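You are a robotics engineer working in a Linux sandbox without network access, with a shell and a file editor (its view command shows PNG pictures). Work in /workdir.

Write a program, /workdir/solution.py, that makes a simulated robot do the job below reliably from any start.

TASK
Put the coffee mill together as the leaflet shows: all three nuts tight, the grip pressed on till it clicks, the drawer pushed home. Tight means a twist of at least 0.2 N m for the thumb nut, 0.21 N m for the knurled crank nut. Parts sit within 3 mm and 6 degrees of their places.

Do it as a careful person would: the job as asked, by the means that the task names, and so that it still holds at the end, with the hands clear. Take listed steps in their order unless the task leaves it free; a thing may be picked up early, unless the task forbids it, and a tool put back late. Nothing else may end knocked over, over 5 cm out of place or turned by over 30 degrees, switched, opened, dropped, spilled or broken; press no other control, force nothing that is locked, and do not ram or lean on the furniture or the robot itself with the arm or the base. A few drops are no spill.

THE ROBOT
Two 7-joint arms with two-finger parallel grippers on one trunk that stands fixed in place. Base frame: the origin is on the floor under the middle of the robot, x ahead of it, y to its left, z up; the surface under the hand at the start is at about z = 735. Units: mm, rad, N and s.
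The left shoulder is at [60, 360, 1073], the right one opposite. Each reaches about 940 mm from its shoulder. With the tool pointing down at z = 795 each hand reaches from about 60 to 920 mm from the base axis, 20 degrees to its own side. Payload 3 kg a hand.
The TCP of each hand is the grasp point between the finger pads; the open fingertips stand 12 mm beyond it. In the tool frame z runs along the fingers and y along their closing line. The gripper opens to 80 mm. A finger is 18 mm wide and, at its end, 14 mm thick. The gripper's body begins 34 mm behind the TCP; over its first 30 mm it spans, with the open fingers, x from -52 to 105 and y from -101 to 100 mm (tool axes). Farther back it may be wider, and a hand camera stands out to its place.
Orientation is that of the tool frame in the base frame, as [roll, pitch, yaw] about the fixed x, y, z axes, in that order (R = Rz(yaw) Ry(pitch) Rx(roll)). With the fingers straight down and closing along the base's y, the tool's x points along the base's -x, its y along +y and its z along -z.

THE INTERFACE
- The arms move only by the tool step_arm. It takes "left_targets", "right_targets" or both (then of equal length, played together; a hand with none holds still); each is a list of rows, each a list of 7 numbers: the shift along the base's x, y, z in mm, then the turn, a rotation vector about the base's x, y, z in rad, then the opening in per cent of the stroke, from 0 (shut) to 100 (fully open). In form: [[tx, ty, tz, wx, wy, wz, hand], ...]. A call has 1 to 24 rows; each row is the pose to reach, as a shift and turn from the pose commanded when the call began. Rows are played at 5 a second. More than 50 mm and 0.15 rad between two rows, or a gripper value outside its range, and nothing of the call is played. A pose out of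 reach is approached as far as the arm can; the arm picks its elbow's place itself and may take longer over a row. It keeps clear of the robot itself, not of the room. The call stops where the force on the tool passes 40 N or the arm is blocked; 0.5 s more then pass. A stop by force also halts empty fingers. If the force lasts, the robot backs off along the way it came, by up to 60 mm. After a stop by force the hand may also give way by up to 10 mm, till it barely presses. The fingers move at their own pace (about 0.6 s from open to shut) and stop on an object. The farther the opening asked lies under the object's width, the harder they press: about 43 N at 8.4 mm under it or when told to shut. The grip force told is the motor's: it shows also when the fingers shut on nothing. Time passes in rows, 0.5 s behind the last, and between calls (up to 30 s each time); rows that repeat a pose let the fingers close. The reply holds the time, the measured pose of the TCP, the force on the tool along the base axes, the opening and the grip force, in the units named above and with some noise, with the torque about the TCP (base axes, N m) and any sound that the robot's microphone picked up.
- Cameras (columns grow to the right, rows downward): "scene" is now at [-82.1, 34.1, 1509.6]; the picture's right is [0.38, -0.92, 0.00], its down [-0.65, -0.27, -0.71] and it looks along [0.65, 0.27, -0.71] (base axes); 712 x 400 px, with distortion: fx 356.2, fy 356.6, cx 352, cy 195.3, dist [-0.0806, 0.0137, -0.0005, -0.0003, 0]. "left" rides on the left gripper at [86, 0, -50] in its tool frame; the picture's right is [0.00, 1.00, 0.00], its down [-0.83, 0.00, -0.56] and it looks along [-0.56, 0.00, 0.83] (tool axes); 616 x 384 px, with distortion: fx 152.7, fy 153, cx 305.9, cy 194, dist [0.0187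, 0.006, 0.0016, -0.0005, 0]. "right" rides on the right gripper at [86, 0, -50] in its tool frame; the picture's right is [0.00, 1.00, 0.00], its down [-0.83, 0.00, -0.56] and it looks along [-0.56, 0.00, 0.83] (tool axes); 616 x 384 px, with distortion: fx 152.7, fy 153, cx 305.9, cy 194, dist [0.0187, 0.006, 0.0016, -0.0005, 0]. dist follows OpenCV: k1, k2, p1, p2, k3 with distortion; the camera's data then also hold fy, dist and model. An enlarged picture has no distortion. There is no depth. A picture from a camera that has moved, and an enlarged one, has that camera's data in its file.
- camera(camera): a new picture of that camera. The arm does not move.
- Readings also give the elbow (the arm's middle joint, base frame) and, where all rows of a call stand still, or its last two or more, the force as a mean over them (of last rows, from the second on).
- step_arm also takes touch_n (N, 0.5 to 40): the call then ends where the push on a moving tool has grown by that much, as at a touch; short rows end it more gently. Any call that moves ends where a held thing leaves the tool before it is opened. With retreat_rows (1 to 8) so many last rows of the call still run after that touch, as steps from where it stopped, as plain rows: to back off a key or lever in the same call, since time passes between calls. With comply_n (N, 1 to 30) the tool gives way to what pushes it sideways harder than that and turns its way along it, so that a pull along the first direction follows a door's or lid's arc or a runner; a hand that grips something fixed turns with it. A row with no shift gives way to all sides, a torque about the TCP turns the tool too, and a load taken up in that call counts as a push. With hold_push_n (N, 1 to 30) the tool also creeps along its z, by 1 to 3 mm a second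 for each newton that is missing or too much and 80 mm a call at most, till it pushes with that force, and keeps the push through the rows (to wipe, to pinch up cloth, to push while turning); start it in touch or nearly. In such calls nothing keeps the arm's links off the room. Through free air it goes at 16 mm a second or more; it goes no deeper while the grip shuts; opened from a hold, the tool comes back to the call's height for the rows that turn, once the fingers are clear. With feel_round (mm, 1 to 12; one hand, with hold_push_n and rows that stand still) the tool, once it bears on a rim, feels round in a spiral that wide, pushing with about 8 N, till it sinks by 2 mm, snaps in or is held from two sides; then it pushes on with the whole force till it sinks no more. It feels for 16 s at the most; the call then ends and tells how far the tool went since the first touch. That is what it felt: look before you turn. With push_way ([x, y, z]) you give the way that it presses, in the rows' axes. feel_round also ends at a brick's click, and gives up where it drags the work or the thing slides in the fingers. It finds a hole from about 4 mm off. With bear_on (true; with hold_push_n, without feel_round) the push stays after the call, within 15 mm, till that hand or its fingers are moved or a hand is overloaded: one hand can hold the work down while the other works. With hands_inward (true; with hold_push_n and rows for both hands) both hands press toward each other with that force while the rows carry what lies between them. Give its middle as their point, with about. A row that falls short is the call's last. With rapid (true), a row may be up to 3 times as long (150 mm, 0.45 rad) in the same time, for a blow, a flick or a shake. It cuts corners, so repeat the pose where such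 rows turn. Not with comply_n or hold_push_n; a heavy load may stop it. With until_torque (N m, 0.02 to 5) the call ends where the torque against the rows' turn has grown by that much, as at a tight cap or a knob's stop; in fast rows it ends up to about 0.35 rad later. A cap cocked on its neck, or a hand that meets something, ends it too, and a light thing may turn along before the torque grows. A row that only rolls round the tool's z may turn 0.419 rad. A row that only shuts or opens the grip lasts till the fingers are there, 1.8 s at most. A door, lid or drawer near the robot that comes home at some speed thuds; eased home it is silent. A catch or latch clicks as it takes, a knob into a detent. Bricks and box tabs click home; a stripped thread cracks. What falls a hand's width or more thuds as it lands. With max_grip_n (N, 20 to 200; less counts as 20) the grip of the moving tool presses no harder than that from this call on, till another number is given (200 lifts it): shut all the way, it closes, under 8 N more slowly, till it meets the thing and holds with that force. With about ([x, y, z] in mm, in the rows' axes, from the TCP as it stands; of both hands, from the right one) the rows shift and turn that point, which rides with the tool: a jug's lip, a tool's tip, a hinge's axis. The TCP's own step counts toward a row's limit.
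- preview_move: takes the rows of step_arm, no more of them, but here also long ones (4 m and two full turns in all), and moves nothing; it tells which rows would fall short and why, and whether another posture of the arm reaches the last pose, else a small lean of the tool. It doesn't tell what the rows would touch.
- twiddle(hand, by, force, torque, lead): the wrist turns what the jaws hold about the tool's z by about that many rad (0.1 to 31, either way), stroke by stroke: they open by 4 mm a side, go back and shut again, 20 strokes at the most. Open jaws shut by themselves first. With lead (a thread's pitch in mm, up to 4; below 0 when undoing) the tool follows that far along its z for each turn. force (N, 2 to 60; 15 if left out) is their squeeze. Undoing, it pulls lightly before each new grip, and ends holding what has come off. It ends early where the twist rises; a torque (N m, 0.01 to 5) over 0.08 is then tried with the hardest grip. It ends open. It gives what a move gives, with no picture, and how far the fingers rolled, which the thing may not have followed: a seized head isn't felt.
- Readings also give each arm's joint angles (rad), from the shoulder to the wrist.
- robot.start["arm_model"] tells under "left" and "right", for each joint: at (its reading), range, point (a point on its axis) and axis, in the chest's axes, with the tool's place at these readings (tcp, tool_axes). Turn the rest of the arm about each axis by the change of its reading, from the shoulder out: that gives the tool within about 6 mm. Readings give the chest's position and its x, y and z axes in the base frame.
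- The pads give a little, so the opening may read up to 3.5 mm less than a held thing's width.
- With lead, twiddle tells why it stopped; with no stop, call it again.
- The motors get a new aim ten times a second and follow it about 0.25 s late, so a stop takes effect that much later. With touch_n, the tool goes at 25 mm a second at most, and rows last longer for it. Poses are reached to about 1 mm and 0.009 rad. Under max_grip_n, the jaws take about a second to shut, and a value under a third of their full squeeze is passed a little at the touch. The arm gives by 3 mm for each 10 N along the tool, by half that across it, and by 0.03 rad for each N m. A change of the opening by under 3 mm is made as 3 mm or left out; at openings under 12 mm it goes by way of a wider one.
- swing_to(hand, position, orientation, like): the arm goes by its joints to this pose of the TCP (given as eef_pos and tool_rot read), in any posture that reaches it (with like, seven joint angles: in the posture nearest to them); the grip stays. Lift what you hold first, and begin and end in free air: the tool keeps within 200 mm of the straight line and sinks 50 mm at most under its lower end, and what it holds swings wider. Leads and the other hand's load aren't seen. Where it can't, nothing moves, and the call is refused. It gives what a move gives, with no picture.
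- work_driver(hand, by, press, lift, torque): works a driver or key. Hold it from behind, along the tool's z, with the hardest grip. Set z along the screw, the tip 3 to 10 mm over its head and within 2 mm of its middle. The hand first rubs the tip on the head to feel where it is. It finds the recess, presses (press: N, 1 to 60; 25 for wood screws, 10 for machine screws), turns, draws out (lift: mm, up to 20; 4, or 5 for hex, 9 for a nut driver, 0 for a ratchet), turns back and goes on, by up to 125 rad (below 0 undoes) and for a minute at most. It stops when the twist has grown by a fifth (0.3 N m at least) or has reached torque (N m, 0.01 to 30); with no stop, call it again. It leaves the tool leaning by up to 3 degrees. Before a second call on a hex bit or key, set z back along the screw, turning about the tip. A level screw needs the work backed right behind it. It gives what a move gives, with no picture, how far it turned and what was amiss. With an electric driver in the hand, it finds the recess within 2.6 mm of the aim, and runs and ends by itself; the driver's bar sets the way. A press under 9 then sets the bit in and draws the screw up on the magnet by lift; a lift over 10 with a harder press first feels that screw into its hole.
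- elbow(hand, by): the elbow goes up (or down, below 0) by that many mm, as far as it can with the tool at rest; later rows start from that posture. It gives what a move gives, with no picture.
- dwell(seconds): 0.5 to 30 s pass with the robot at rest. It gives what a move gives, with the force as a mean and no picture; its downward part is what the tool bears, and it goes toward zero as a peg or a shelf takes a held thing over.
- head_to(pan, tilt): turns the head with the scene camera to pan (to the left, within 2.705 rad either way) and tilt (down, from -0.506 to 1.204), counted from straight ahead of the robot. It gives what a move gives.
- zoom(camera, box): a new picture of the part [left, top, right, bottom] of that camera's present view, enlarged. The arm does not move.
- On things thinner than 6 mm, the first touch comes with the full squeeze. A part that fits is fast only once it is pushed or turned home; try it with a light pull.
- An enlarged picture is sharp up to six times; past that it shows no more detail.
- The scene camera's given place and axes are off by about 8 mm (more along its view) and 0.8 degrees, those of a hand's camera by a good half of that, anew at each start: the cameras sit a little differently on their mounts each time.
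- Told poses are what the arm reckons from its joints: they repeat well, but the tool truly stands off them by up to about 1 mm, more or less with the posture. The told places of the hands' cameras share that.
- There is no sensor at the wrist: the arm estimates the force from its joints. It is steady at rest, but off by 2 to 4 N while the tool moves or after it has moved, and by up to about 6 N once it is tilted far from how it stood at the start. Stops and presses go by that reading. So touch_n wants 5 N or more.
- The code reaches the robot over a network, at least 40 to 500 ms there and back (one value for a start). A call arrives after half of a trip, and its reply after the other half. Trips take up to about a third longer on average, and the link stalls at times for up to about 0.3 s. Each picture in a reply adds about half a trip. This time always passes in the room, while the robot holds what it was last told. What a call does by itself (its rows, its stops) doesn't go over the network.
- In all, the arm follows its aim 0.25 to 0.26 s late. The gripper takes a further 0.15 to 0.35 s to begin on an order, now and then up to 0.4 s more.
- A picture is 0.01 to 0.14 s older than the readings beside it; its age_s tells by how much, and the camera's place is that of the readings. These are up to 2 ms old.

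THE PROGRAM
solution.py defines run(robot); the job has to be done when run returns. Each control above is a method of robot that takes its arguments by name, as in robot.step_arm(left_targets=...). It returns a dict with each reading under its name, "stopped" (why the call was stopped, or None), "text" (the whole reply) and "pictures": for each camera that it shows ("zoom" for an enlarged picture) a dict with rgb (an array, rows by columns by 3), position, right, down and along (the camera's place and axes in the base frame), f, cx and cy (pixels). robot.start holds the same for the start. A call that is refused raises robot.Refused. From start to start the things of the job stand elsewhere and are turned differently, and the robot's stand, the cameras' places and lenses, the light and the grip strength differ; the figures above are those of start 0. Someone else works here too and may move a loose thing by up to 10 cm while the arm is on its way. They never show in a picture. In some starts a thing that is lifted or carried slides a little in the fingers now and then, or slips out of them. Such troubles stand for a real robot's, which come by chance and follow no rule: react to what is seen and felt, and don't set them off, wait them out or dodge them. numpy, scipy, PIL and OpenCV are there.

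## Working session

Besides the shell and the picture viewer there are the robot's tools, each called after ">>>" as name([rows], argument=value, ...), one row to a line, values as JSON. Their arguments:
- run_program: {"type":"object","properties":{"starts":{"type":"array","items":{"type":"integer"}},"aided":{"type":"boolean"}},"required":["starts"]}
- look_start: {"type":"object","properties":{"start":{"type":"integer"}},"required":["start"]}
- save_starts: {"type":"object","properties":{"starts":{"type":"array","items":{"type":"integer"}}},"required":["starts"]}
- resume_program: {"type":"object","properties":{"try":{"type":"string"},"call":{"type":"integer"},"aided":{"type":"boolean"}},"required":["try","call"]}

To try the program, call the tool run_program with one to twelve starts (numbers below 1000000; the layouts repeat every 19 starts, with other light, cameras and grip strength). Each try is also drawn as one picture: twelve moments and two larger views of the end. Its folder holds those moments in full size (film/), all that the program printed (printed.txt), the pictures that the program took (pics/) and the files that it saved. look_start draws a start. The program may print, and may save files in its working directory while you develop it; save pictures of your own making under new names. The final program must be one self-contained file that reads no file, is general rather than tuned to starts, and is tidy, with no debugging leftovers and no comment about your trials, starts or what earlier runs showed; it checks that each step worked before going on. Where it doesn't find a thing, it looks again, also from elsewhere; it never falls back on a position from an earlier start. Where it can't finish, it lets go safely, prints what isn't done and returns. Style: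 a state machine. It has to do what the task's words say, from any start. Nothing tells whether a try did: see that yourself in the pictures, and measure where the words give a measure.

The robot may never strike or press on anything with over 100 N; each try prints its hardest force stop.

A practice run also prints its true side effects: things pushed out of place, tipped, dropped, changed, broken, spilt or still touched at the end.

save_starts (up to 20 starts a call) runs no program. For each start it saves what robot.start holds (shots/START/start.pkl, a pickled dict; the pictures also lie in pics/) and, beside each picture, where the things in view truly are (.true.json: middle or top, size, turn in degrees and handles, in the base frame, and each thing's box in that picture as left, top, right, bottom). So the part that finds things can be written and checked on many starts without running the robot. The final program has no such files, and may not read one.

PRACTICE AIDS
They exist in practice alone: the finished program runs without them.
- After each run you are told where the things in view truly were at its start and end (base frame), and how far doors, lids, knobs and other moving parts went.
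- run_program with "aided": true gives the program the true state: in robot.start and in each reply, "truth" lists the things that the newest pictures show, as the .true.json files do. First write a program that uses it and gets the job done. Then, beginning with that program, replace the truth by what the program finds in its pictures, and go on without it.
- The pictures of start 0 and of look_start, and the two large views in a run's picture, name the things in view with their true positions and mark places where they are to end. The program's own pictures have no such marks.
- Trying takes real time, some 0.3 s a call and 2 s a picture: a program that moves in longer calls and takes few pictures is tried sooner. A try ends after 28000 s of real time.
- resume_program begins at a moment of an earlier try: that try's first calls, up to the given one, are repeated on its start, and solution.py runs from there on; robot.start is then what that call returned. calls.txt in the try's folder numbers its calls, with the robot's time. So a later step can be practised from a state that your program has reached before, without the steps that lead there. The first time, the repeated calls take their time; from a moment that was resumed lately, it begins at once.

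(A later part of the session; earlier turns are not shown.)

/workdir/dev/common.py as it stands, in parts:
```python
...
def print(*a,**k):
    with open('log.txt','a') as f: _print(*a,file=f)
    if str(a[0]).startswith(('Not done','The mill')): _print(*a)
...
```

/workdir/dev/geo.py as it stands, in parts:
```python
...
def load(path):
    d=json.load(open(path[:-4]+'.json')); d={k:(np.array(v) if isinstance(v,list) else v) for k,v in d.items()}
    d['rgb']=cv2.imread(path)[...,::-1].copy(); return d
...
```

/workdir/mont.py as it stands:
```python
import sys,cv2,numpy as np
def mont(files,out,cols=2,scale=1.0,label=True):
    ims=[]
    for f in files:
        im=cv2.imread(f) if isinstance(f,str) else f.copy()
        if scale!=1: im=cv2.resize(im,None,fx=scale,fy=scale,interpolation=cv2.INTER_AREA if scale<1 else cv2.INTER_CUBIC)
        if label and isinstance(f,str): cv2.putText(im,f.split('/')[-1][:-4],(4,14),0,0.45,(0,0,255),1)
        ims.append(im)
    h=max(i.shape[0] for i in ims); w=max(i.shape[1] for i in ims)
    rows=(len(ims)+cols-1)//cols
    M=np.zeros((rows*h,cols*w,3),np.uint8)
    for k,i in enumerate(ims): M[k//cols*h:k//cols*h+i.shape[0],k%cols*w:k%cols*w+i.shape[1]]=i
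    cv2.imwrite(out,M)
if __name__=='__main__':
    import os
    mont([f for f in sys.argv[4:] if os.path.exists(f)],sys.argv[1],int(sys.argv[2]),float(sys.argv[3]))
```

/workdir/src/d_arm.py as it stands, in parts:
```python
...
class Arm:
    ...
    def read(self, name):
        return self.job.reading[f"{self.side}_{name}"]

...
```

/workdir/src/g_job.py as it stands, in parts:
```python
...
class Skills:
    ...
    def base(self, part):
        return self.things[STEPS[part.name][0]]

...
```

```bash
cd /workdir && for s in 1 17 12 4; do echo "=== $s"; awk '/PLAN crank/{f=1} f' runs/026_start$s/log.txt | grep -v "   \[[0-9]*\] fit \|TOUCH" | awk '/down/{l=$0; n++; next} {if(l){print l, "(" n " pecks)"; l=""; n=0}; print}' | cut -c1-250 | tail -n +6 | head -60; done
```

```text
=== 1
>>> on_check crank t 135.9 w 30.6
   [100] inspect crank 0.77 [ 0.25 -0.4   1.71] yaw -0.47 tilt [-0.67  7.8 ]
   TRUE [([777.0, 247.0, 900.0], -105.0, 8)] case [([788.0, 288.0, 808.0], -103.0, 0)] crank [([777.0, 247.0, 900.0], -105.0, 8)]
>>> PLAN knurled 1.5 left True [ 0.  0. 16.] yaw 120.00 tilt [0. 0.]
>>> on_fetch knurled t 135.9 w 30.6
>>> on_fit knurled t 149.8 w 28.8
   [138] down 11 [-0.88  0.94 11.77] yaw -0.08 tilt [0.27 0.33] (12 pecks)
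   [140] seen [ 0.92 -0.25 12.16] yaw -0.14 tilt [-0.06 -0.13]
   [183] down 19 [0.15 1.94 8.06] yaw 0.00 tilt [ 0.12 -0.09] (20 pecks)
   [184] seen [0.15 1.94 8.06] yaw 0.00 tilt [ 0.12 -0.09]
>>> on_fasten knurled t 241.1 w 37.8
   [190] inspect knurled 0.59 [1.43 1.2  7.38] yaw 0.27 tilt [-1.49  0.93]
   ! 192 twiddle ['fingers rolled: 18.675', 'strokes: 7']
   Q [-0.332, 0.815, 0.604, 1.367, -0.485, 1.103, -3.402] [336.8, 406.1, 1240.3] [ 328.  333. 1257.] -2.86
   Q [-0.206, 0.766, 0.419, 1.368, -0.326, 1.075, -2.353] [([821.0, 261.0, 900.0], -41.0, 8)] [([789.0, 287.0, 852.0], -40.0, 1)] [([788.0, 288.0, 808.0], -103.0, 0)]
   [198] inspect knurled 0.60 [-0.71 -0.19  7.88] yaw 0.14 tilt [-0.36 -0.81]
   ! 200 twiddle ['fingers rolled: 18.675', 'strokes: 7']
   Q [-0.332, 0.815, 0.602, 1.368, -0.483, 1.101, -3.412] [337.1, 405.9, 1240.2] [ 328.  333. 1257.] -2.87
   Q [-0.206, 0.766, 0.417, 1.372, -0.323, 1.073, -2.361] [([831.0, 287.0, 900.0], -1.0, 8)] [([789.0, 288.0, 852.0], -1.0, 2)] [([788.0, 288.0, 808.0], -103.0, 0)]
   [205] inspect knurled 0.70 [-1.18 -0.34  7.52] yaw 0.12 tilt [ 0.09 -0.96]
   ! 207 twiddle ['fingers rolled: 18.675', 'strokes: 7']
   Q [-0.34, 0.812, 0.606, 1.375, -0.478, 1.091, -3.416] [336.0, 408.0, 1241.0] [ 328.  334. 1258.] -2.87
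   Q [-0.204, 0.764, 0.412, 1.374, -0.326, 1.066, -2.347] [([816.0, 319.0, 900.0], 47.0, 7)] [([788.0, 289.0, 852.0], 47.0, 1)] [([788.0, 288.0, 808.0], -103.0, 0)]
   [213] inspect knurled 0.74 [-0.81 -0.41  5.55] yaw -0.03 tilt [ 0.11 -0.99]
   ! 215 twiddle ['fingers rolled: 18.675', 'strokes: 7']
   Q [-0.333, 0.817, 0.602, 1.368, -0.483, 1.101, -3.405] [337.0, 406.0, 1239.9] [ 329.  333. 1257.] -2.86
   Q [-0.208, 0.763, 0.417, 1.381, -0.326, 1.063, -2.356] [([777.0, 328.0, 900.0], 103.0, 8)] [([787.0, 288.0, 852.0], 103.0, 1)] [([788.0, 288.0, 808.0], -103.0, 0)]
   [221] inspect knurled 0.67 [-0.26 -0.69  4.3 ] yaw 0.20 tilt [ 0.86 -0.04]
   ! 223 twiddle ['fingers rolled: 18.675', 'strokes: 7']
   Q [-0.332, 0.815, 0.6, 1.379, -0.49, 1.084, -3.393] [337.0, 406.0, 1240.1] [ 328.  333. 1257.] -2.85
   Q [-0.202, 0.771, 0.417, 1.374, -0.337, 1.065, -2.36] [([749.0, 304.0, 900.0], 156.0, 8)] [([787.0, 288.0, 852.0], 156.0, 1)] [([788.0, 288.0, 808.0], -103.0, 0)]
   [228] inspect knurled 0.44 [1.19 0.36 4.33] yaw 0.15 tilt [0.15 0.99]
   ! 230 twiddle ['fingers rolled: 18.675', 'strokes: 7']
   Q [-0.321, 0.82, 0.593, 1.363, -0.494, 1.1, -3.403] [338.0, 404.0, 1239.1] [ 330.  332. 1255.] -2.86
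   Q [-0.194, 0.777, 0.41, 1.358, -0.337, 1.082, -2.36] [([750.0, 267.0, 900.0], -152.0, 8)] [([787.0, 287.0, 852.0], -152.0, 2)] [([788.0, 288.0, 808.0], -103.0, 0)]
fasten: the knurled nut does not come tight
>>> on_recover knurled t 710.6 w 44.0
>>> PLAN knurled 0.3 left True [ 0.  0. 16.] yaw 60.00 tilt [0. 0.]
>>> on_fetch knurled t 713.1 w 54.1
>>> on_fit knurled t 723.3 w 27.9
   [251] down 1 [ 0.35 -0.23  6.87] yaw -0.20 tilt [ 0.29 -0.17] (2 pecks)
   [252] seen [ 0.35 -0.23  6.87] yaw -0.20 tilt [ 0.29 -0.17]
>>> on_fasten knurled t 736.3 w 37.0
   [258] inspect knurled 0.70 [ 1.24 -0.95  7.7 ] yaw -0.25 tilt [1.09 0.95]
   ! 260 twiddle ['fingers rolled: 18.675', 'strokes: 7']
   Q [-0.316, 0.822, 0.593, 1.346, -0.49, 1.127, -3.407] [339.2, 402.9, 1237.9] [ 330.  332. 1254.] -2.85
   Q [-0.199, 0.778, 0.415, 1.344, -0.321, 1.103, -2.361] [([830.0, 298.0, 900.0], 12.0, 8)] [([789.0, 289.0, 852.0], 12.0, 2)] [([788.0, 288.0, 808.0], -103.0, 0)]
   [266] inspect knurled 0.40 [-0.24  0.24  5.48] yaw -0.15 tilt [-0.57  0.25]
fasten: the knurled is not in its seat
>>> on_recover knurled t 816.9 w 44.0
>>> on_search knurled t 820.1 w 53.9
   SEARCH knurled [{'name': 'knurled crank nut', 'centre': [791.0, 289.0, 918.0], 'size': [30.0, 29.0, 20.0], 'yaw': -36.0, 'tilt': 2, 'foot_top_z': [908.0, 929.0]}]
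>>> on_finish knurled t 820.1 w 53.9
Not done: knurled, grip, drawer
=== 17
>>> on_check crank t 133.2 w 30.4
   [113] inspect crank 0.92 [0.51 0.12 1.35] yaw -1.16 tilt [0.34 7.91]
   TRUE [([706.0, -130.0, 900.0], -16.0, 8)] case [([666.0, -117.0, 808.0], -16.0, 0)] crank [([706.0, -130.0, 900.0], -16.0, 8)]
>>> PLAN knurled 1.5 right True [ 0.  0. 16.] yaw -60.00 tilt [0. 0.]
>>> on_fetch knurled t 133.2 w 30.4
>>> on_fit knurled t 146.8 w 29.0
   [150] down 11 [-1.03 -0.41 12.09] yaw 0.03 tilt [ 0.19 -0.03] (12 pecks)
   [152] seen [ 0.45  0.58 12.19] yaw 0.09 tilt [0.16 0.02]
   [195] down 19 [-0.99  0.48 12.16] yaw -0.05 tilt [-0.14  0.26] (20 pecks)
   [197] seen [ 1.47  0.42 12.16] yaw 0.06 tilt [-0.06 -0.11]
   [228] down 13 [-0.64 -1.51  6.98] yaw 0.53 tilt [-0.25 -0.08] (14 pecks)
   [229] seen [-0.64 -1.51  6.98] yaw 0.53 tilt [-0.25 -0.08]
>>> on_fasten knurled t 271.4 w 37.1
   [235] inspect knurled 0.53 [-0.98 -0.45  1.02] yaw 0.63 tilt [ 0.36 -1.02]
   ! 237 twiddle ['fingers rolled: 15.813', 'strokes: 7']
   Q [0.393, 0.48, -0.016, 1.805, 0.009, 0.853, -0.555] [263.0, -276.8, 1315.1] [ 264. -279. 1315.] 0.24
   Q [0.393, 0.48, -0.016, 1.805, 0.009, 0.853, -0.555] [([637.0, -150.0, 900.0], -131.0, 8)] [([665.0, -118.0, 852.0], -131.0, 2)] [([666.0, -117.0, 808.0], -16.0, 0)]
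   [243] inspect knurled 0.51 [0.22 0.53 3.98] yaw 0.52 tilt [-1.24 -0.13]
   ! 245 twiddle ['fingers rolled: 18.675', 'strokes: 7']
   Q [0.904, 0.56, -0.595, 1.785, 0.389, 0.916, 2.072] [236.2, -211.0, 1304.1] [ 263. -279. 1316.] 3.09
   Q [0.689, 0.503, -0.347, 1.792, 0.209, 0.883, 0.82] [([685.0, -156.0, 900.0], -63.0, 9)] [([666.0, -119.0, 852.0], -63.0, 2)] [([666.0, -118.0, 808.0], -16.0, 0)]
   [250] inspect knurled 0.49 [-0.48 -0.35  0.29] yaw 0.77 tilt [ 0.49 -0.6 ]
   ! 252 twiddle ['fingers rolled: 11.222', 'strokes: 5']
   Q [0.579, 0.501, -0.223, 1.782, 0.134, 0.885, 1.065] [256.0, -254.0, 1311.8] [ 266. -278. 1313.] 1.94
   Q [0.527, 0.497, -0.164, 1.78, 0.094, 0.887, 0.744] [([697.0, -89.0, 900.0], 41.0, 8)] [([667.0, -117.0, 852.0], 42.0, 1)] [([666.0, -118.0, 808.0], -16.0, 0)]
   [257] inspect knurled 0.51 [-0.03 -0.01  4.37] yaw 0.60 tilt [0.01 0.  ]
   ! 259 twiddle ['fingers rolled: 18.675', 'strokes: 7']
   Q [0.906, 0.562, -0.597, 1.782, 0.401, 0.916, 2.073] [236.2, -211.1, 1303.9] [ 263. -279. 1316.] 3.1
   Q [0.693, 0.51, -0.349, 1.782, 0.218, 0.897, 0.824] [([652.0, -76.0, 900.0], 108.0, 8)] [([665.0, -116.0, 852.0], 108.0, 2)] [([666.0, -118.0, 808.0], -16.0, 0)]
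   [264] inspect knurled 0.31 [0.12 0.14 0.29] yaw 0.61 tilt [-0.24  0.13]
fasten: the knurled is not in its seat
>>> on_recover knurled t 550.5 w 44.4
>>> on_search knurled t 553.2 w 54.2
   SEARCH knurled [{'name': 'knurled crank nut', 'centre': [664.0, -114.0, 919.0], 'size': [30.0, 29.0, 20.0], 'yaw': 37.0, 'tilt': 2, 'foot_top_z': [908.0, 929.0]}]
>>> on_finish knurled t 553.2 w 54.2
Not done: knurled, grip, drawer
=== 12
>>> on_check crank t 597.5 w 30.4
   [238] inspect crank 0.78 [-0.08 -0.34 -0.54] yaw 0.75 tilt [0.04 3.51]
   TRUE [([671.0, 346.0, 902.0], -39.0, 4)] case [([641.0, 371.0, 808.0], -39.0, 0)] crank [([671.0, 346.0, 902.0], -39.0, 4)]
>>> PLAN knurled 1.5 left True [ 0.  0. 16.] yaw 45.00 tilt [0. 0.]
>>> on_fetch knurled t 597.5 w 30.4
>>> on_fit knurled t 610.9 w 28.7
   [253] down 0 [-0.17  0.    7.47] yaw -0.04 tilt [-0.49  0.26] (1 pecks)
   [254] seen [-0.17  0.    7.47] yaw -0.04 tilt [-0.49  0.26]
>>> on_fasten knurled t 620.5 w 37.4
   [260] inspect knurled 0.79 [-0.03  0.05  6.06] yaw 0.12 tilt [-0.04  0.26]
   ! 262 twiddle ['fingers rolled: 18.85', 'strokes: 7']
   Q [-0.677, 0.363, 0.681, 2.096, -0.332, 0.771, -3.644] [227.0, 427.0, 1345.8] [ 227.  363. 1353.] -3.08
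   Q [-0.468, 0.323, 0.464, 2.089, -0.218, 0.775, -2.354] [([603.0, 385.0, 900.0], 159.0, 8)] [([641.0, 371.0, 852.0], 69.0, 0)] [([641.0, 371.0, 808.0], -39.0, 0)]
   [267] inspect knurled 0.71 [ 0.24 -0.55  3.14] yaw 0.03 tilt [0.26 0.03]
   ! 269 twiddle ['fingers rolled: 18.85', 'strokes: 7']
   Q [-0.651, 0.372, 0.658, 2.08, -0.325, 0.787, -3.651] [229.9, 426.0, 1344.1] [ 231.  363. 1351.] -3.08
   Q [-0.452, 0.328, 0.447, 2.084, -0.197, 0.773, -2.372] [([602.0, 361.0, 901.0], -167.0, 5)] [([641.0, 371.0, 852.0], 103.0, 0)] [([641.0, 371.0, 808.0], -39.0, 0)]
   [274] inspect knurled 0.67 [ 0.26 -0.43  1.3 ] yaw -0.02 tilt [0.28 0.32]
   ! 276 twiddle ['fingers rolled: 17.558', 'strokes: 7']
   Q [-0.412, 0.318, 0.408, 2.093, -0.197, 0.761, -2.445] [230.0, 398.2, 1350.1] [ 230.  363. 1352.] -1.78
   Q [-0.389, 0.316, 0.384, 2.093, -0.187, 0.763, -2.295] [([675.0, 349.0, 902.0], -34.0, 5)] [([641.0, 371.0, 852.0], -126.0, 0)] [([641.0, 371.0, 808.0], -39.0, 0)]
   [281] inspect knurled 0.78 [-0.09 -0.23  1.67] yaw 0.05 tilt [-0.01  0.04]
   ! 283 twiddle ['fingers rolled: 18.85', 'strokes: 7']
   Q [-0.667, 0.361, 0.668, 2.098, -0.328, 0.763, -3.641] [227.0, 427.0, 1345.9] [ 228.  363. 1353.] -3.07
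   Q [-0.45, 0.325, 0.449, 2.087, -0.229, 0.775, -2.347] [([674.0, 397.0, 902.0], 36.0, 5)] [([642.0, 372.0, 852.0], -53.0, 1)] [([641.0, 371.0, 808.0], -39.0, 0)]
   [288] inspect knurled 0.73 [-0.86  1.19  1.16] yaw 0.19 tilt [-1.01 -0.56]
   ! 290 twiddle ['fingers rolled: 16.738', 'strokes: 7']
   Q [-0.325, 0.307, 0.318, 2.1, -0.15, 0.749, -1.651] [230.2, 390.1, 1350.8] [ 230.  363. 1352.] -0.96
   Q [-0.325, 0.307, 0.318, 2.1, -0.15, 0.749, -1.651] [([608.0, 348.0, 903.0], -146.0, 3)] [([641.0, 371.0, 852.0], 124.0, 0)] [([641.0, 371.0, 808.0], -39.0, 0)]
   [295] inspect knurled 0.74 [ 0.43 -0.34  0.75] yaw -0.22 tilt [0.41 0.4 ]
   ! 297 twiddle ['fingers rolled: 14.102', 'strokes: 6']
   Q [-0.356, 0.314, 0.349, 2.089, -0.171, 0.763, -2.14] [230.9, 393.0, 1349.0] [ 231.  363. 1351.] -1.46
   Q [-0.356, 0.314, 0.349, 2.089, -0.171, 0.763, -2.14] [([601.0, 380.0, 902.0], 166.0, 4)] [([641.0, 371.0, 852.0], 76.0, 1)] [([641.0, 371.0, 808.0], -39.0, 0)]
fasten: the knurled nut does not come tight
>>> on_recover knurled t 1061.3 w 45.1
>>> PLAN knurled 0.3 left True [ 0.  0. 16.] yaw 45.00 tilt [0. 0.]
>>> on_fetch knurled t 1063.6 w 54.9
>>> on_fit knurled t 1074.0 w 28.0
   [316] down 0 [-0.12 -0.21  8.1 ] yaw -0.07 tilt [0.12 0.3 ] (1 pecks)
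   [317] seen [-0.12 -0.21  8.1 ] yaw -0.07 tilt [0.12 0.3 ]
>>> on_fasten knurled t 1083.2 w 37.1
   [323] inspect knurled 0.76 [ 0.06 -0.37  0.04] yaw -0.03 tilt [ 0.42 -0.23]
   ! 325 twiddle ['fingers rolled: 9.669', 'strokes: 5']
   Q [-0.209, 0.304, 0.194, 2.093, -0.066, 0.752, -0.911] [230.9, 380.0, 1350.0] [ 232.  363. 1351.] -0.18
   Q [-0.209, 0.304, 0.194, 2.093, -0.066, 0.752, -0.911] [([683.0, 374.0, 902.0], 3.0, 4)] [([642.0, 371.0, 852.0], -86.0, 1)] [([641.0, 371.0, 808.0], -39.0, 0)]
   [330] inspect knurled 0.77 [-0.9   1.34  1.58] yaw -0.09 tilt [-1.43 -0.8 ]
   ! 332 twiddle ['fingers rolled: 18.85', 'strokes: 7']
   Q [-0.67, 0.367, 0.668, 2.093, -0.321, 0.773, -3.644] [228.0, 428.1, 1345.0] [ 229.  364. 1352.] -3.08
   Q [-0.456, 0.326, 0.449, 2.089, -0.215, 0.768, -2.351] [([664.0, 406.0, 903.0], 56.0, 3)] [([641.0, 372.0, 852.0], -32.0, 1)] [([641.0, 371.0, 808.0], -39.0, 0)]
   [337] inspect knurled 0.77 [-0.85  0.87  0.53] yaw -0.20 tilt [-0.72 -1.17]
   ! 339 twiddle ['fingers rolled: 12.741', 'strokes: 6']
   Q [-0.22, 0.304, 0.208, 2.087, -0.096, 0.764, -0.841] [230.9, 381.1, 1350.0] [ 231.  363. 1351.] -0.12
   Q [-0.22, 0.304, 0.208, 2.087, -0.096, 0.764, -0.841] [([644.0, 412.0, 903.0], 86.0, 2)] [([641.0, 372.0, 852.0], -3.0, 1)] [([641.0, 371.0, 808.0], -39.0, 0)]
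   [344] inspect knurled 0.82 [-1.03  0.58  0.16] yaw -0.26 tilt [-0.28 -1.12]
   ! 346 twiddle ['fingers rolled: 10.42', 'strokes: 5']
   Q [-0.297, 0.305, 0.284, 2.098, -0.138, 0.749, -1.618] [229.9, 387.8, 1350.0] [ 230.  363. 1352.] -0.92
   Q [-0.297, 0.305, 0.284, 2.098, -0.138, 0.749, -1.618] [([621.0, 336.0, 903.0], -120.0, 2)] [([641.0, 371.0, 852.0], 150.0, 1)] [([641.0, 371.0, 808.0], -39.0, 0)]
   [351] inspect knurled 0.68 [ 0.21 -0.7   0.58] yaw -0.16 tilt [0.84 0.17]
   ! 353 twiddle ['fingers rolled: 13.09', 'strokes: 6']
   Q [-0.248, 0.307, 0.234, 2.086, -0.086, 0.77, -1.208] [230.9, 384.0, 1350.0] [ 231.  364. 1351.] -0.49
=== 4
>>> on_check crank t 710.1 w 30.6
   [305] inspect crank 0.80 [-0.63 -0.65  0.24] yaw 0.05 tilt [-0.03  3.8 ]
   TRUE [([708.0, 405.0, 902.0], 26.0, 4)] case [([671.0, 387.0, 808.0], 26.0, 0)] crank [([708.0, 405.0, 902.0], 26.0, 4)]
>>> PLAN knurled 1.5 left True [ 0.  0. 16.] yaw 30.00 tilt [0. 0.]
>>> on_fetch knurled t 710.1 w 30.6
>>> on_fit knurled t 726.4 w 28.5
   [320] down 0 [ 0.34 -0.44  5.61] yaw 0.27 tilt [ 0.   -0.16] (1 pecks)
   [321] seen [ 0.34 -0.44  5.61] yaw 0.27 tilt [ 0.   -0.16]
>>> on_fasten knurled t 737.2 w 37.2
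   [327] inspect knurled 0.58 [ 0.04 -0.02  5.71] yaw 0.52 tilt [0.04 0.22]
   ! 329 twiddle ['fingers rolled: 18.675', 'strokes: 7']
   Q [-0.585, 0.433, 0.578, 1.969, -0.33, 0.824, -3.649] [248.0, 429.9, 1331.0] [ 250.  368. 1338.] -3.07
   Q [-0.386, 0.398, 0.363, 1.958, -0.192, 0.829, -2.374] [([642.0, 358.0, 900.0], -136.0, 7)] [([671.0, 386.0, 852.0], 44.0, 0)] [([671.0, 387.0, 808.0], 26.0, 0)]
   [334] inspect knurled 0.71 [ 0.5  -0.18  3.88] yaw 0.49 tilt [-0.36  0.83]
   ! 336 twiddle ['fingers rolled: 18.675', 'strokes: 7']
   Q [-0.651, 0.464, 0.648, 1.955, -0.367, 0.85, -3.646] [250.0, 441.9, 1325.9] [ 253.  369. 1337.] -3.1
   Q [-0.45, 0.405, 0.426, 1.974, -0.216, 0.805, -2.377] [([648.0, 354.0, 901.0], -126.0, 6)] [([671.0, 387.0, 852.0], 53.0, 0)] [([671.0, 387.0, 808.0], 26.0, 0)]
   [341] inspect knurled 0.72 [ 0.3  -0.45  2.37] yaw 0.65 tilt [0.07 0.44]
   ! 343 twiddle ['fingers rolled: 18.675', 'strokes: 7']
   Q [-0.613, 0.452, 0.607, 1.955, -0.36, 0.843, -3.644] [250.0, 436.0, 1327.8] [ 252.  368. 1337.] -3.08
   Q [-0.415, 0.407, 0.393, 1.958, -0.209, 0.822, -2.382] [([705.0, 411.0, 902.0], 35.0, 4)] [([672.0, 388.0, 852.0], -147.0, 0)] [([671.0, 387.0, 808.0], 26.0, 0)]
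   [348] inspect knurled 0.72 [-0.51  0.58  1.96] yaw 0.52 tilt [-0.76 -0.3 ]
   ! 350 twiddle ['fingers rolled: 18.675', 'strokes: 7']
   Q [-0.607, 0.447, 0.602, 1.962, -0.354, 0.836, -3.653] [249.1, 434.9, 1327.9] [ 252.  368. 1337.] -3.09
   Q [-0.41, 0.407, 0.386, 1.955, -0.202, 0.829, -2.386] [([671.0, 428.0, 902.0], 89.0, 4)] [([671.0, 388.0, 852.0], -91.0, 1)] [([671.0, 387.0, 808.0], 26.0, 0)]
   [355] inspect knurled 0.71 [-0.05  0.2   0.18] yaw 0.49 tilt [-0.17 -0.17]
   ! 357 twiddle ['fingers rolled: 10.542', 'strokes: 5']
   Q [-0.344, 0.398, 0.316, 1.97, -0.178, 0.798, -1.918] [251.9, 401.0, 1333.9] [ 253.  368. 1336.] -1.25
   Q [-0.344, 0.398, 0.316, 1.97, -0.178, 0.798, -1.918] [([647.0, 355.0, 902.0], -128.0, 4)] [([671.0, 387.0, 852.0], 53.0, 1)] [([671.0, 387.0, 808.0], 26.0, 0)]
   [362] inspect knurled 0.73 [ 0.27 -0.44  1.86] yaw 0.52 tilt [0.07 0.24]
   ! 364 twiddle ['fingers rolled: 18.675', 'strokes: 7']
   Q [-0.6, 0.44, 0.595, 1.974, -0.363, 0.819, -3.644] [248.1, 433.1, 1330.1] [ 250.  367. 1338.] -3.08
   Q [-0.405, 0.403, 0.382, 1.963, -0.211, 0.824, -2.386] [([693.0, 353.0, 902.0], -58.0, 4)] [([671.0, 387.0, 852.0], 121.0, 1)] [([671.0, 387.0, 808.0], 26.0, 0)]
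fasten: the knurled nut does not come tight
>>> on_recover knurled t 1164.6 w 44.7
>>> PLAN knurled 0.3 left True [ 0.  0. 16.] yaw 105.00 tilt [0. 0.]
>>> on_fetch knurled t 1166.8 w 54.6
>>> on_fit knurled t 1180.9 w 28.2
   [384] down 0 [0.54 0.06 7.46] yaw 0.16 tilt [-0.12  0.06] (1 pecks)
   [385] seen [0.54 0.06 7.46] yaw 0.16 tilt [-0.12  0.06]
>>> on_fasten knurled t 1195.8 w 37.2
   [391] inspect knurled 0.82 [0.69 0.17 1.41] yaw 0.16 tilt [-0.    0.35]
   ! 393 twiddle ['fingers rolled: 18.291', 'strokes: 7']
   Q [-0.585, 0.44, 0.574, 1.963, -0.326, 0.834, -3.297] [249.0, 432.1, 1329.0] [ 252.  369. 1337.] -2.72
   Q [-0.438, 0.408, 0.412, 1.967, -0.213, 0.819, -2.358] [([701.0, 360.0, 903.0], -42.0, 3)] [([671.0, 387.0, 852.0], 138.0, 1)] [([671.0, 387.0, 808.0], 26.0, 0)]
   [398] inspect knurled 0.67 [0.35 0.09 1.91] yaw -0.10 tilt [0.04 0.35]
   ! 400 twiddle ['fingers rolled: 18.675', 'strokes: 7']
   Q [-0.648, 0.459, 0.641, 1.967, -0.375, 0.827, -3.639] [249.0, 440.9, 1327.1] [ 252.  368. 1337.] -3.09
   Q [-0.438, 0.41, 0.417, 1.965, -0.23, 0.812, -2.375] [([709.0, 403.0, 903.0], 22.0, 2)] [([672.0, 388.0, 852.0], -156.0, 1)] [([671.0, 387.0, 808.0], 26.0, 0)]
   [405] inspect knurled 0.70 [-1.18 -0.19  0.93] yaw -0.46 tilt [ 0.32 -1.11]
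   ! 407 twiddle ['fingers rolled: 15.272', 'strokes: 6']
   Q [-0.6, 0.447, 0.585, 1.962, -0.312, 0.831, -3.416] [250.2, 434.1, 1327.9] [ 253.  370. 1336.] -2.85
   Q [-0.426, 0.401, 0.396, 1.977, -0.202, 0.796, -2.347] [([667.0, 348.0, 904.0], -97.0, 1)] [([671.0, 388.0, 852.0], 85.0, 0)] [([671.0, 387.0, 808.0], 26.0, 0)]
   [412] inspect knurled 0.73 [ 0.23 -0.14  0.44] yaw -0.10 tilt [0.25 0.41]
   ! 414 twiddle ['fingers rolled: 12.2', 'strokes: 5']
   Q [-0.599, 0.443, 0.588, 1.972, -0.342, 0.82, -3.463] [249.0, 433.0, 1329.1] [ 252.  368. 1337.] -2.89
   Q [-0.421, 0.407, 0.396, 1.969, -0.216, 0.81, -2.361] [([702.0, 362.0, 904.0], -40.0, 2)] [([672.0, 387.0, 852.0], 141.0, 1)] [([671.0, 387.0, 808.0], 26.0, 0)]
   [419] inspect knurled 0.76 [0.11 0.13 1.53] yaw -0.09 tilt [-0.99  0.17]
   ! 421 twiddle ['fingers rolled: 18.675', 'strokes: 7']
   Q [-0.653, 0.466, 0.649, 1.958, -0.382, 0.84, -3.643] [249.9, 442.1, 1326.0] [ 253.  369. 1336.] -3.1
```

```bash
cd /workdir && ls runs/026_start17 | tr '\n' ' '; cat runs/026_start2/log.txt | grep -v "   \[[0-9]*\] fit x" | cut -c1-220; cat runs/026_start6/log.txt
```

```text
calls.txt f012_ring.pkl f014_ring.pkl f017_ring.pkl f019_ring.pkl f029_ring.pkl f031_ring.pkl f034_ring.pkl f036_ring.pkl f039_ring.pkl f040_x.pkl f043_ring.pkl f046_x.pkl f047_ring.pkl f049_spindle.pkl f051_spindle.pkl f054_spindle.pkl f056_spindle.pkl f059_spindle.pkl f060_x.pkl f064_spindle.pkl f067_x.pkl f068_spindle.pkl f071_bridge.pkl f073_bridge.pkl f076_bridge.pkl f078_bridge.pkl f080_bridge.pkl f081_x.pkl f085_bridge.pkl f088_x.pkl f089_bridge.pkl f092_crank.pkl f094_crank.pkl f097_crank.pkl f099_crank.pkl f101_crank.pkl f102_x.pkl f109_crank.pkl f112_x.pkl f113_crank.pkl f116_knurled.pkl f118_knurled.pkl f121_knurled.pkl f123_knurled.pkl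 f125_knurled.pkl f126_x.pkl f152_knurled.pkl f154_knurled.pkl f155_x.pkl f197_knurled.pkl f199_knurled.pkl f200_x.pkl f229_knurled.pkl f234_x.pkl f235_knurled.pkl f242_x.pkl f243_knurled.pkl f249_x.pkl f250_knurled.pkl f256_x.pkl f257_knurled.pkl f263_x.pkl f264_knurled.pkl film film.png log.txt o012_ring.jpg o014_ring.jpg o017_ring.jpg o019_ring.jpg o029_ring.jpg o031_ring.jpg o034_ring.jpg o036_ring.jpg o039_ring.jpg o040_x.jpg o043_ring.jpg o046_x.jpg o047_ring.jpg o049_spindle.jpg o051_spindle.jpg o054_spindle.jpg o056_spindle.jpg o059_spindle.jpg o060_x.jpg o064_spindle.jpg o067_x.jpg o068_spindle.jpg o071_bridge.jpg o073_bridge.jpg o076_bridge.jpg o078_bridge.jpg o080_bridge.jpg o081_x.jpg o085_bridge.jpg o088_x.jpg o089_bridge.jpg o092_crank.jpg o094_crank.jpg o097_crank.jpg o099_crank.jpg o101_crank.jpg o102_x.jpg o109_crank.jpg o112_x.jpg o113_crank.jpg o116_knurled.jpg o118_knurled.jpg o121_knurled.jpg o123_knurled.jpg o125_knurled.jpg o126_x.jpg o152_knurled.jpg o154_knurled.jpg o155_x.jpg o197_knurled.jpg o199_knurled.jpg o200_x.jpg o229_knurled.jpg o234_x.jpg o235_knurled.jpg o242_x.jpg o243_knurled.jpg o249_x.jpg o250_knurled.jpg o256_x.jpg o257_knurled.jpg o263_x.jpg o264_knurled.jpg pics printed.txt solution.py >>> on_survey None t 0.0 w None
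cal True
cal True
>>> PLAN drawer 3.2 left True [ 0. 12. 30.] yaw 90.00 tilt [  0.   -11.46]
>>> on_fetch drawer t 0.0 w 80.1
   [12] fit drawer [438.14 406.82 734.34] yaw 177.46 tilt [0.03 0.03] share 0.67 | moved [ 0.48  0.46 -0.16] yaw 0.46 tilt [0.03 0.03]
   [14] fit drawer [437.08 411.28 734.39] yaw 177.26 tilt [0.02 0.03] share 0.15 | moved [ 0.08 -0.45  0.05] yaw -0.19 tilt [-0.01 -0.01]
fetch: the drawer is not where it was
>>> on_recover drawer t 17.1 w 72.1
>>> on_search drawer t 22.1 w 80.1
   SEARCH drawer [{'name': 'wooden mill drawer', 'centre': [440.0, 289.0, 754.0], 'size': [67.0, 120.0, 39.0], 'yaw': 177.0, 'tilt': 0, 'foot_top_z': [735.0, 774.0]}]
>>> on_recover drawer t 22.1 w 80.1
>>> PLAN drawer 3.3 left False [ 0. 35. 30.] yaw 90.00 tilt [0. 0.]
>>> on_fetch drawer t 24.0 w 80.1
   [23] fit drawer [441.53 319.84 734.31] yaw 176.93 tilt [-0.04  0.03] share 0.82 | moved [ 0.08  0.42 -0.19] yaw -0.07 tilt [-0.04  0.03]
   [25] fit drawer [441.2  319.89 734.39] yaw 177.03 tilt [-0.01 -0.04] share 0.67 | moved [ 0.34 -0.03  0.08] yaw 0.10 tilt [ 0.03 -0.08]
   [25] fit drawer [441.35 319.81 734.27] yaw 176.95 tilt [ 0.   -0.12] share 0.74 | moved [-0.16  0.07 -0.12] yaw -0.08 tilt [ 0.01 -0.07]
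   [28] fit drawer [441.63 319.36 734.27] yaw 176.83 tilt [ 0.42 -0.04] share 0.54 | moved [-0.29  0.44  0.  ] yaw -0.12 tilt [0.42 0.08]
   [28] fit drawer [441.58 320.   734.81] yaw 177.11 tilt [ 0.27 -0.05] share 0.57 | moved [ 0.08 -0.62  0.54] yaw 0.27 tilt [-0.15 -0.01]
   [30] fit drawer [441.04 320.18 764.82] yaw 177.21 tilt [ 0.28 -0.06] share 0.59 | moved [-0.03  0.02  0.01] yaw -0.01 tilt [ 0.02 -0.01]
   [30] fit drawer [441.07 319.85 765.21] yaw 177.12 tilt [-0.08 -0.28] share 0.63 | moved [-0.08  0.35  0.4 ] yaw -0.10 tilt [-0.35 -0.23]
>>> on_relay drawer t 38.4 w 57.4
   [33] fit drawer [663.11  54.79 759.99] yaw -119.76 tilt [-0.24  0.02] share 0.59 | moved [-0.07  0.13  0.24] yaw -0.01 tilt [-0.11  0.01]
   [33] fit drawer [662.99  54.91 759.94] yaw -119.63 tilt [-0.96 -0.08] share 0.63 | moved [-0.12 -0.03  0.19] yaw 0.12 tilt [-0.83 -0.09]
>>> PLAN drawer 2.2 left True [ 0. 12. 30.] yaw 90.00 tilt [  0.   -11.46]
>>> on_fetch drawer t 50.1 w 71.4
   [39] fit drawer [663.12  54.51 734.57] yaw -119.89 tilt [0.06 0.01] share 0.62 | moved [-0.08  0.22  0.07] yaw 0.13 tilt [0.06 0.01]
   [41] fit drawer [663.91  54.14 734.68] yaw -120.01 tilt [0.02 0.03] share 0.49 | moved [-0.44 -0.5   0.1 ] yaw -0.12 tilt [-0.03  0.02]
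   [41] fit drawer [664.22  53.82 734.19] yaw -120.11 tilt [-0.32  0.03] share 0.52 | moved [ 0.13  0.43 -0.49] yaw -0.10 tilt [-0.35 -0.  ]
   [44] fit drawer [666.5   52.74 734.18] yaw -120.15 tilt [-0.25  0.08] share 0.55 | moved [-0.21  2.51  0.01] yaw -0.03 tilt [0.07 0.05]
   [44] fit drawer [663.11  54.26 735.44] yaw -119.79 tilt [-0.73 -0.46] share 0.64 | moved [ 0.38 -3.7   1.24] yaw 0.35 tilt [-0.48 -0.54]
   [46] fit drawer [662.59  54.43 764.89] yaw -119.80 tilt [-0.71 -0.46] share 0.63 | moved [ 0.04 -0.01  0.05] yaw -0.01 tilt [ 0.02 -0.  ]
   [46] fit drawer [662.65  54.49 765.01] yaw -120.02 tilt [-0.59 -0.11] share 0.68 | moved [-0.04  0.01  0.17] yaw -0.23 tilt [0.14 0.35]
>>> on_fit drawer t 58.9 w 57.4
   [49] fit drawer [576.9  470.38 752.03] yaw -162.48 tilt [-0.44 -0.41] share 0.70 | moved [-0.03  0.   -0.05] yaw 0.04 tilt [ 0.06 -0.  ]
   [49] fit drawer [577.16 470.02 751.86] yaw -162.74 tilt [0.01 0.28] share 0.73 | moved [-0.17  0.41 -0.22] yaw -0.21 tilt [0.51 0.68]
   [52] slid [ -0.59 -57.44   0.94] yaw -0.53 tilt [0.14 0.25]
   [53] fit drawer [594.43 421.2  749.25] yaw -163.76 tilt [-0.35 -0.27] share 0.64 | moved [-0.02 -0.01 -0.09] yaw -0.05 tilt [-0.02  0.02]
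   [53] fit drawer [594.65 421.14 749.18] yaw -163.98 tilt [-0.26  0.4 ] share 0.69 | moved [-0.21  0.11 -0.16] yaw -0.27 tilt [0.06 0.69]
   [54] seen [ -1.23 -56.95   0.92] yaw -0.94 tilt [0.15 0.25]
>>> on_fasten drawer t 77.0 w 77.3
   [60] pushed 8 [-0.26  0.47  0.91] yaw -0.02 tilt [ 0.06 -0.03]
   [63] fit drawer [609.1  369.18 747.24] yaw -163.51 tilt [-0.05 -0.02] share 0.42 | moved [-0.01 -0.   -0.01] yaw 0.54 tilt [-0.05 -0.02]
   [63] inspect drawer 0.42 [-0.01 -7.   -0.01] yaw -0.07 tilt [-0.05 -0.02]
   [64] pushed 14 [-0.82 -0.32 -0.82] yaw 0.43 tilt [-0.3  -0.06]
   [67] fit drawer [611.71 362.6  747.42] yaw -163.74 tilt [ 0.31 -0.14] share 0.82 | moved [-0.55  0.08  0.03] yaw -0.22 tilt [ 0.31 -0.12]
   [67] inspect drawer 0.82 [-0.55  0.08  0.03] yaw -0.25 tilt [ 0.31 -0.12]
>>> on_check drawer t 94.7 w 0.0
   [69] fit drawer [611.65 362.61 747.45] yaw -163.83 tilt [ 0.3  -0.14] share 0.83 | moved [-0.51  0.17 -0.01] yaw -0.09 tilt [ 0.31 -0.11]
   [69] inspect drawer 0.83 [-0.51  0.17 -0.01] yaw -0.32 tilt [ 0.31 -0.11]
   TRUE [([621.0, 333.0, 766.0], -163.0, 0)] case [([626.0, 311.0, 808.0], -163.0, 0)] crank [([637.0, -55.0, 748.0], -12.0, 0)]
>>> on_finish None t 94.7 w 0.0
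The mill is put together.
>>> on_survey None t 0.0 w None
cal True
cal True
choose: the drawer is out of reach
>>> on_recover drawer t 0.0 w None
>>> on_search drawer t 0.0 w None
```

```bash
cd /workdir && python3 -c "
import pickle,numpy as np
st=pickle.load(open('shots/1/start.pkl','rb'))
for s in ('left','right'):
    print(s)
    for k,v in st['arm_model'][s].items(): print(k,v)
exec(open('dev/base.py').read().split('def ')[0])
" 2>&1 | head -40; cat dev/base.py dev/t_plan.py; cat mk.sh
```

```text
left
at [-0.75014, -0.33371, -0.42534, 2.56546, -0.17541, 0.88855, -1.04475]
range [[-2.86234, 2.86234], [-1.72788, 1.72788], [-2.86234, 2.86234], [0.10472, 3.03687], [-2.86234, 2.86234], [-0.57596, 3.12414], [-3.64774, 2.07694]]
point [[60.0, 360.0, 0.0], [60.0, 360.0, 0.0], [-15.7, 289.4, 298.6], [13.0, 362.8, 323.2], [176.4, 672.0, 144.4], [176.4, 672.0, 144.4], [220.7, 748.2, 37.5]]
axis [[0.0, 0.0, -1.0], [-0.6818, 0.7316, 0.0], [0.2396, 0.2233, -0.9449], [-0.9063, 0.4006, -0.1351], [-0.3907, -0.6714, 0.6298], [-0.8642, 0.5032, 0.0004], [-0.0002, -0.001, 1.0]]
slides [False, False, False, False, False, False, False]
tcp [220.7, 748.3, -62.5]
tool_axes [[-1.0, 0.0013, -0.0002], [0.0013, 1.0, 0.001], [0.0002, 0.001, -1.0]]
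right
at [0.62675, 0.02443, 0.09128, 1.94936, -0.00227, 1.16745, 0.7189]
range [[-2.86234, 2.86234], [-1.72788, 1.72788], [-2.86234, 2.86234], [0.10472, 3.03687], [-2.86234, 2.86234], [-0.57596, 3.12414], [-3.64774, 2.07694]]
point [[60.0, -360.0, 0.0], [60.0, -360.0, 0.0], [66.2, -355.5, 315.9], [128.3, -301.2, 313.9], [418.6, -47.4, 239.3], [418.6, -47.4, 239.3], [484.9, 10.6, 132.3]]
axis [[0.0, 0.0, 1.0], [-0.5865, 0.8099, 0.0], [0.0197, 0.0143, 0.9997], [-0.6579, 0.7531, 0.0022], [0.6922, 0.6059, -0.392], [-0.6586, 0.7525, 0.0001], [0.0004, 0.0004, -1.0]]
slides [False, False, False, False, False, False, False]
tcp [484.9, 10.7, 32.3]
tool_axes [[-1.0, 0.0, -0.0004], [0.0, 1.0, 0.0004], [0.0004, 0.0004, -1.0]]
import sys,os
src=''.join(open(f'/workdir/src/{n}').read() for n in sorted(os.listdir('/workdir/src')) if n.endswith('.py'))
exec(compile(src,'src','exec'))
_r=refine
exec(compile(open('/workdir/dev/common.py').read(),'common','exec'))
refine=_r; print=_print
def draw(view,items,s=1.5,gap=7):
    im=cv2.resize(view.rgb[...,::-1],None,fx=s,fy=s,interpolation=cv2.INTER_CUBIC)
    for shape,T in items:
        E=view.outline(shape,T,gap/view.scale(T[:3,3]))
        for u in view.project(apply(T,E[:,:3])): cv2.circle(im,(int((u[0]+.5)*s*8-4),int((u[1]+.5)*s*8-4)),7,(255,0,255),-1,cv2.LINE_AA,3)
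    return im
class Fake: pass
def fake_job(n):
    r=Fake(); r.start=pickle.load(open(f'/workdir/shots/{n}/start.pkl','rb')); j=Job(r); j.things=from_truth(all_truth(n)); j.table=734.5
    return j
def loadfit(p):
    kind,rgb,f,c,cam,T,rd=pickle.load(open(p,'rb'))
    v=View(dict(rgb=rgb,f=f[0],fy=f[1],cx=c[0],cy=c[1]),cam)
    hs=[(pose(rd[s+'_eef_pos'],Rotation.from_euler('xyz',rd[s+'_tool_rot']).as_matrix()),rd[s+'_grip_width']) for s in('left','right')]
    H,w=min(hs,key=lambda h:np.linalg.norm(h[0][:3,3]-cam[:3,3])); v.blinds=[(Solid(*hand_shape(w).pieces[:9]),H)]; v.hand=H; v.w=w
    return kind,v,T
def mkview(v):
    w=View(dict(rgb=v[0],f=v[1][0],fy=v[1][1],cx=v[2][0],cy=v[2][1]),v[3]); w.blinds=[(Solid(*hand_shape(v[5]).pieces[:9]),v[4])]; return w
exec(open('/workdir/dev/base.py').read())
for n in (map(int,sys.argv[1:]) if sys.argv[1:] else range(19)):
    r=Fake(); r.start=pickle.load(open(f'/workdir/shots/{n}/start.pkl','rb')); j=setup(r,n)
    s=f'{n:2d} '; t0=time.time()
    for name in STEPS:
        th=j.things[name]; s+=f' {name[:2]}'
        for k in range(3):
            p=j.make_plan(th); s+=f' {p.cost:.0f}'+(p.arm.side[0] if p.arm else '')
            if p.direct: break
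            th.T=p.goal; s+=f'>({p.goal[0,3]:.0f},{p.goal[1,3]:.0f})'
        th.T=j.base(th).T@(p.goal if p.arm else STEPS[name][1]); th.on_mill=True
        if name=='spindle': th.T=j.things['case'].T@STEPS[name][1]
    s+=' push '+str(j.pushing_pose(j.arms[n==17],th.T) is not None)
    print(s,f'{time.time()-t0:.0f}s',flush=True)
#!/bin/bash
cd /workdir; cat src/*.py dev/common.py "$@" > solution.py; python3 -m py_compile solution.py
```

View /workdir/runs/026_start4/film.png

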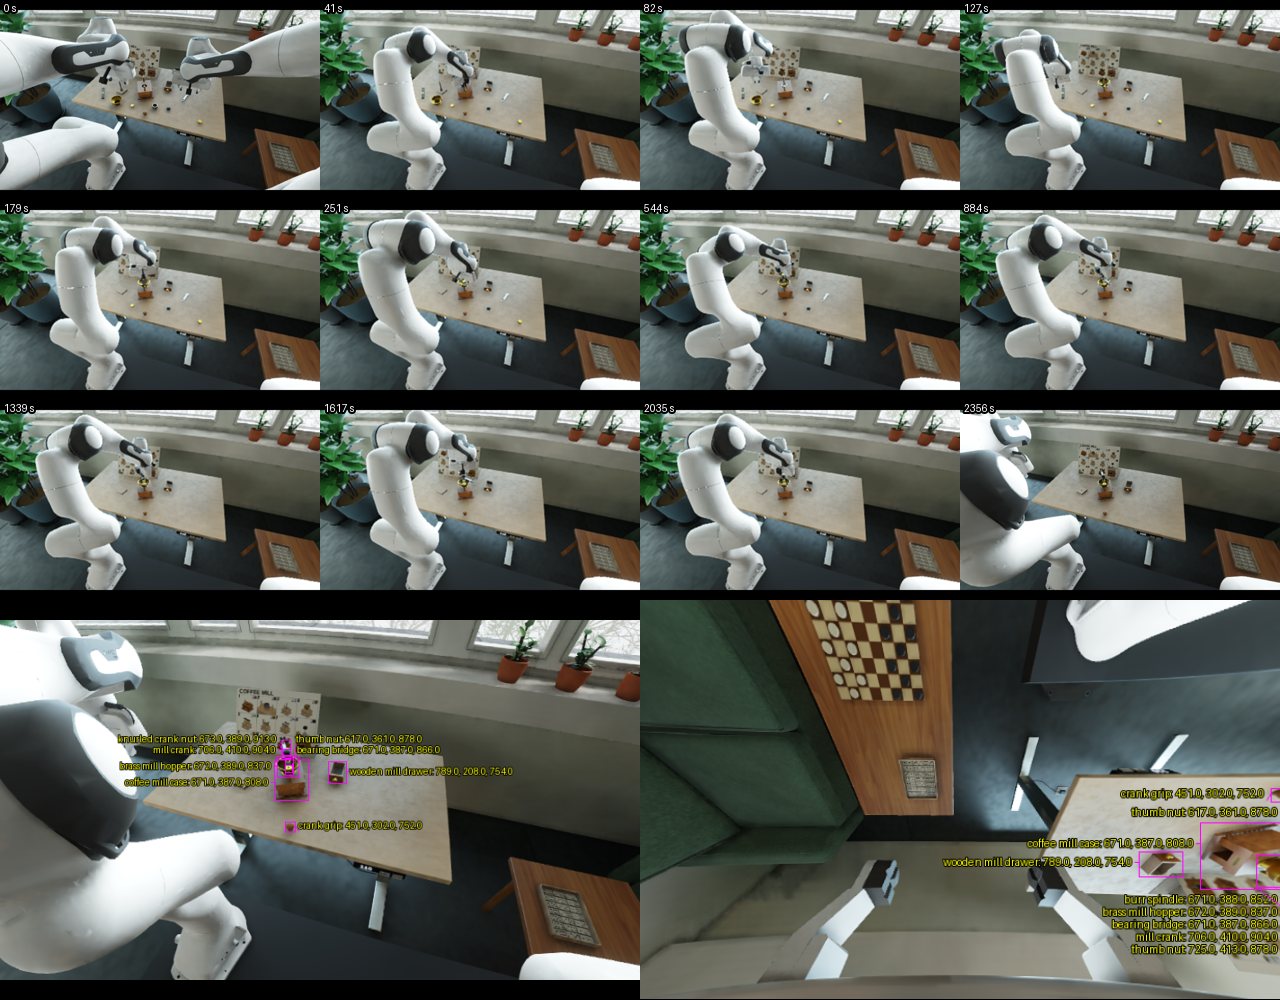

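```bash
cd /workdir; ls runs/002*/pics runs/003*/pics 2>/dev/null | head -40; ls pics | head -40; cat runs/026_start1/calls.txt | sed -n 186,200p | cut -c1-200
```

```text
runs/002_start1/pics:
000_left.json
000_left.png
000_right.json
000_right.png
000_scene.json
000_scene.png
001_zoom.json
001_zoom.png
002_zoom.json
002_zoom.png
003_zoom.json
003_zoom.png
004_zoom.json
004_zoom.png
005_zoom.json
005_zoom.png
006_zoom.json
006_zoom.png
007_zoom.json
007_zoom.png
008_zoom.json
008_zoom.png
009_zoom.json
009_zoom.png
010_zoom.json
010_zoom.png
011_zoom.json
011_zoom.png
012_zoom.json
012_zoom.png

runs/003_start1/pics:
000_left.json
000_left.png
000_right.json
000_right.png
000_scene.json
000_scene.png
006_left.json
186 241.1 s step_arm
187 242.2 s step_arm
188 243.1 s step_arm
189 243.2 s zoom
190 243.8 s zoom
191 245.6 s step_arm
192 314.3 s twiddle
193 316.9 s step_arm
194 318.2 s step_arm
195 321.9 s step_arm
196 322.8 s step_arm
197 322.9 s zoom
198 323.5 s zoom
199 325.3 s step_arm
200 391.1 s twiddle
```

```bash
cd /workdir
python3 mont.py /tmp/m.png 4 0.5 runs/002_start1/pics/0{01,02,03,04,05,06,07,08,09,10,11,12}_zoom.png
```

```text
(no output)
```

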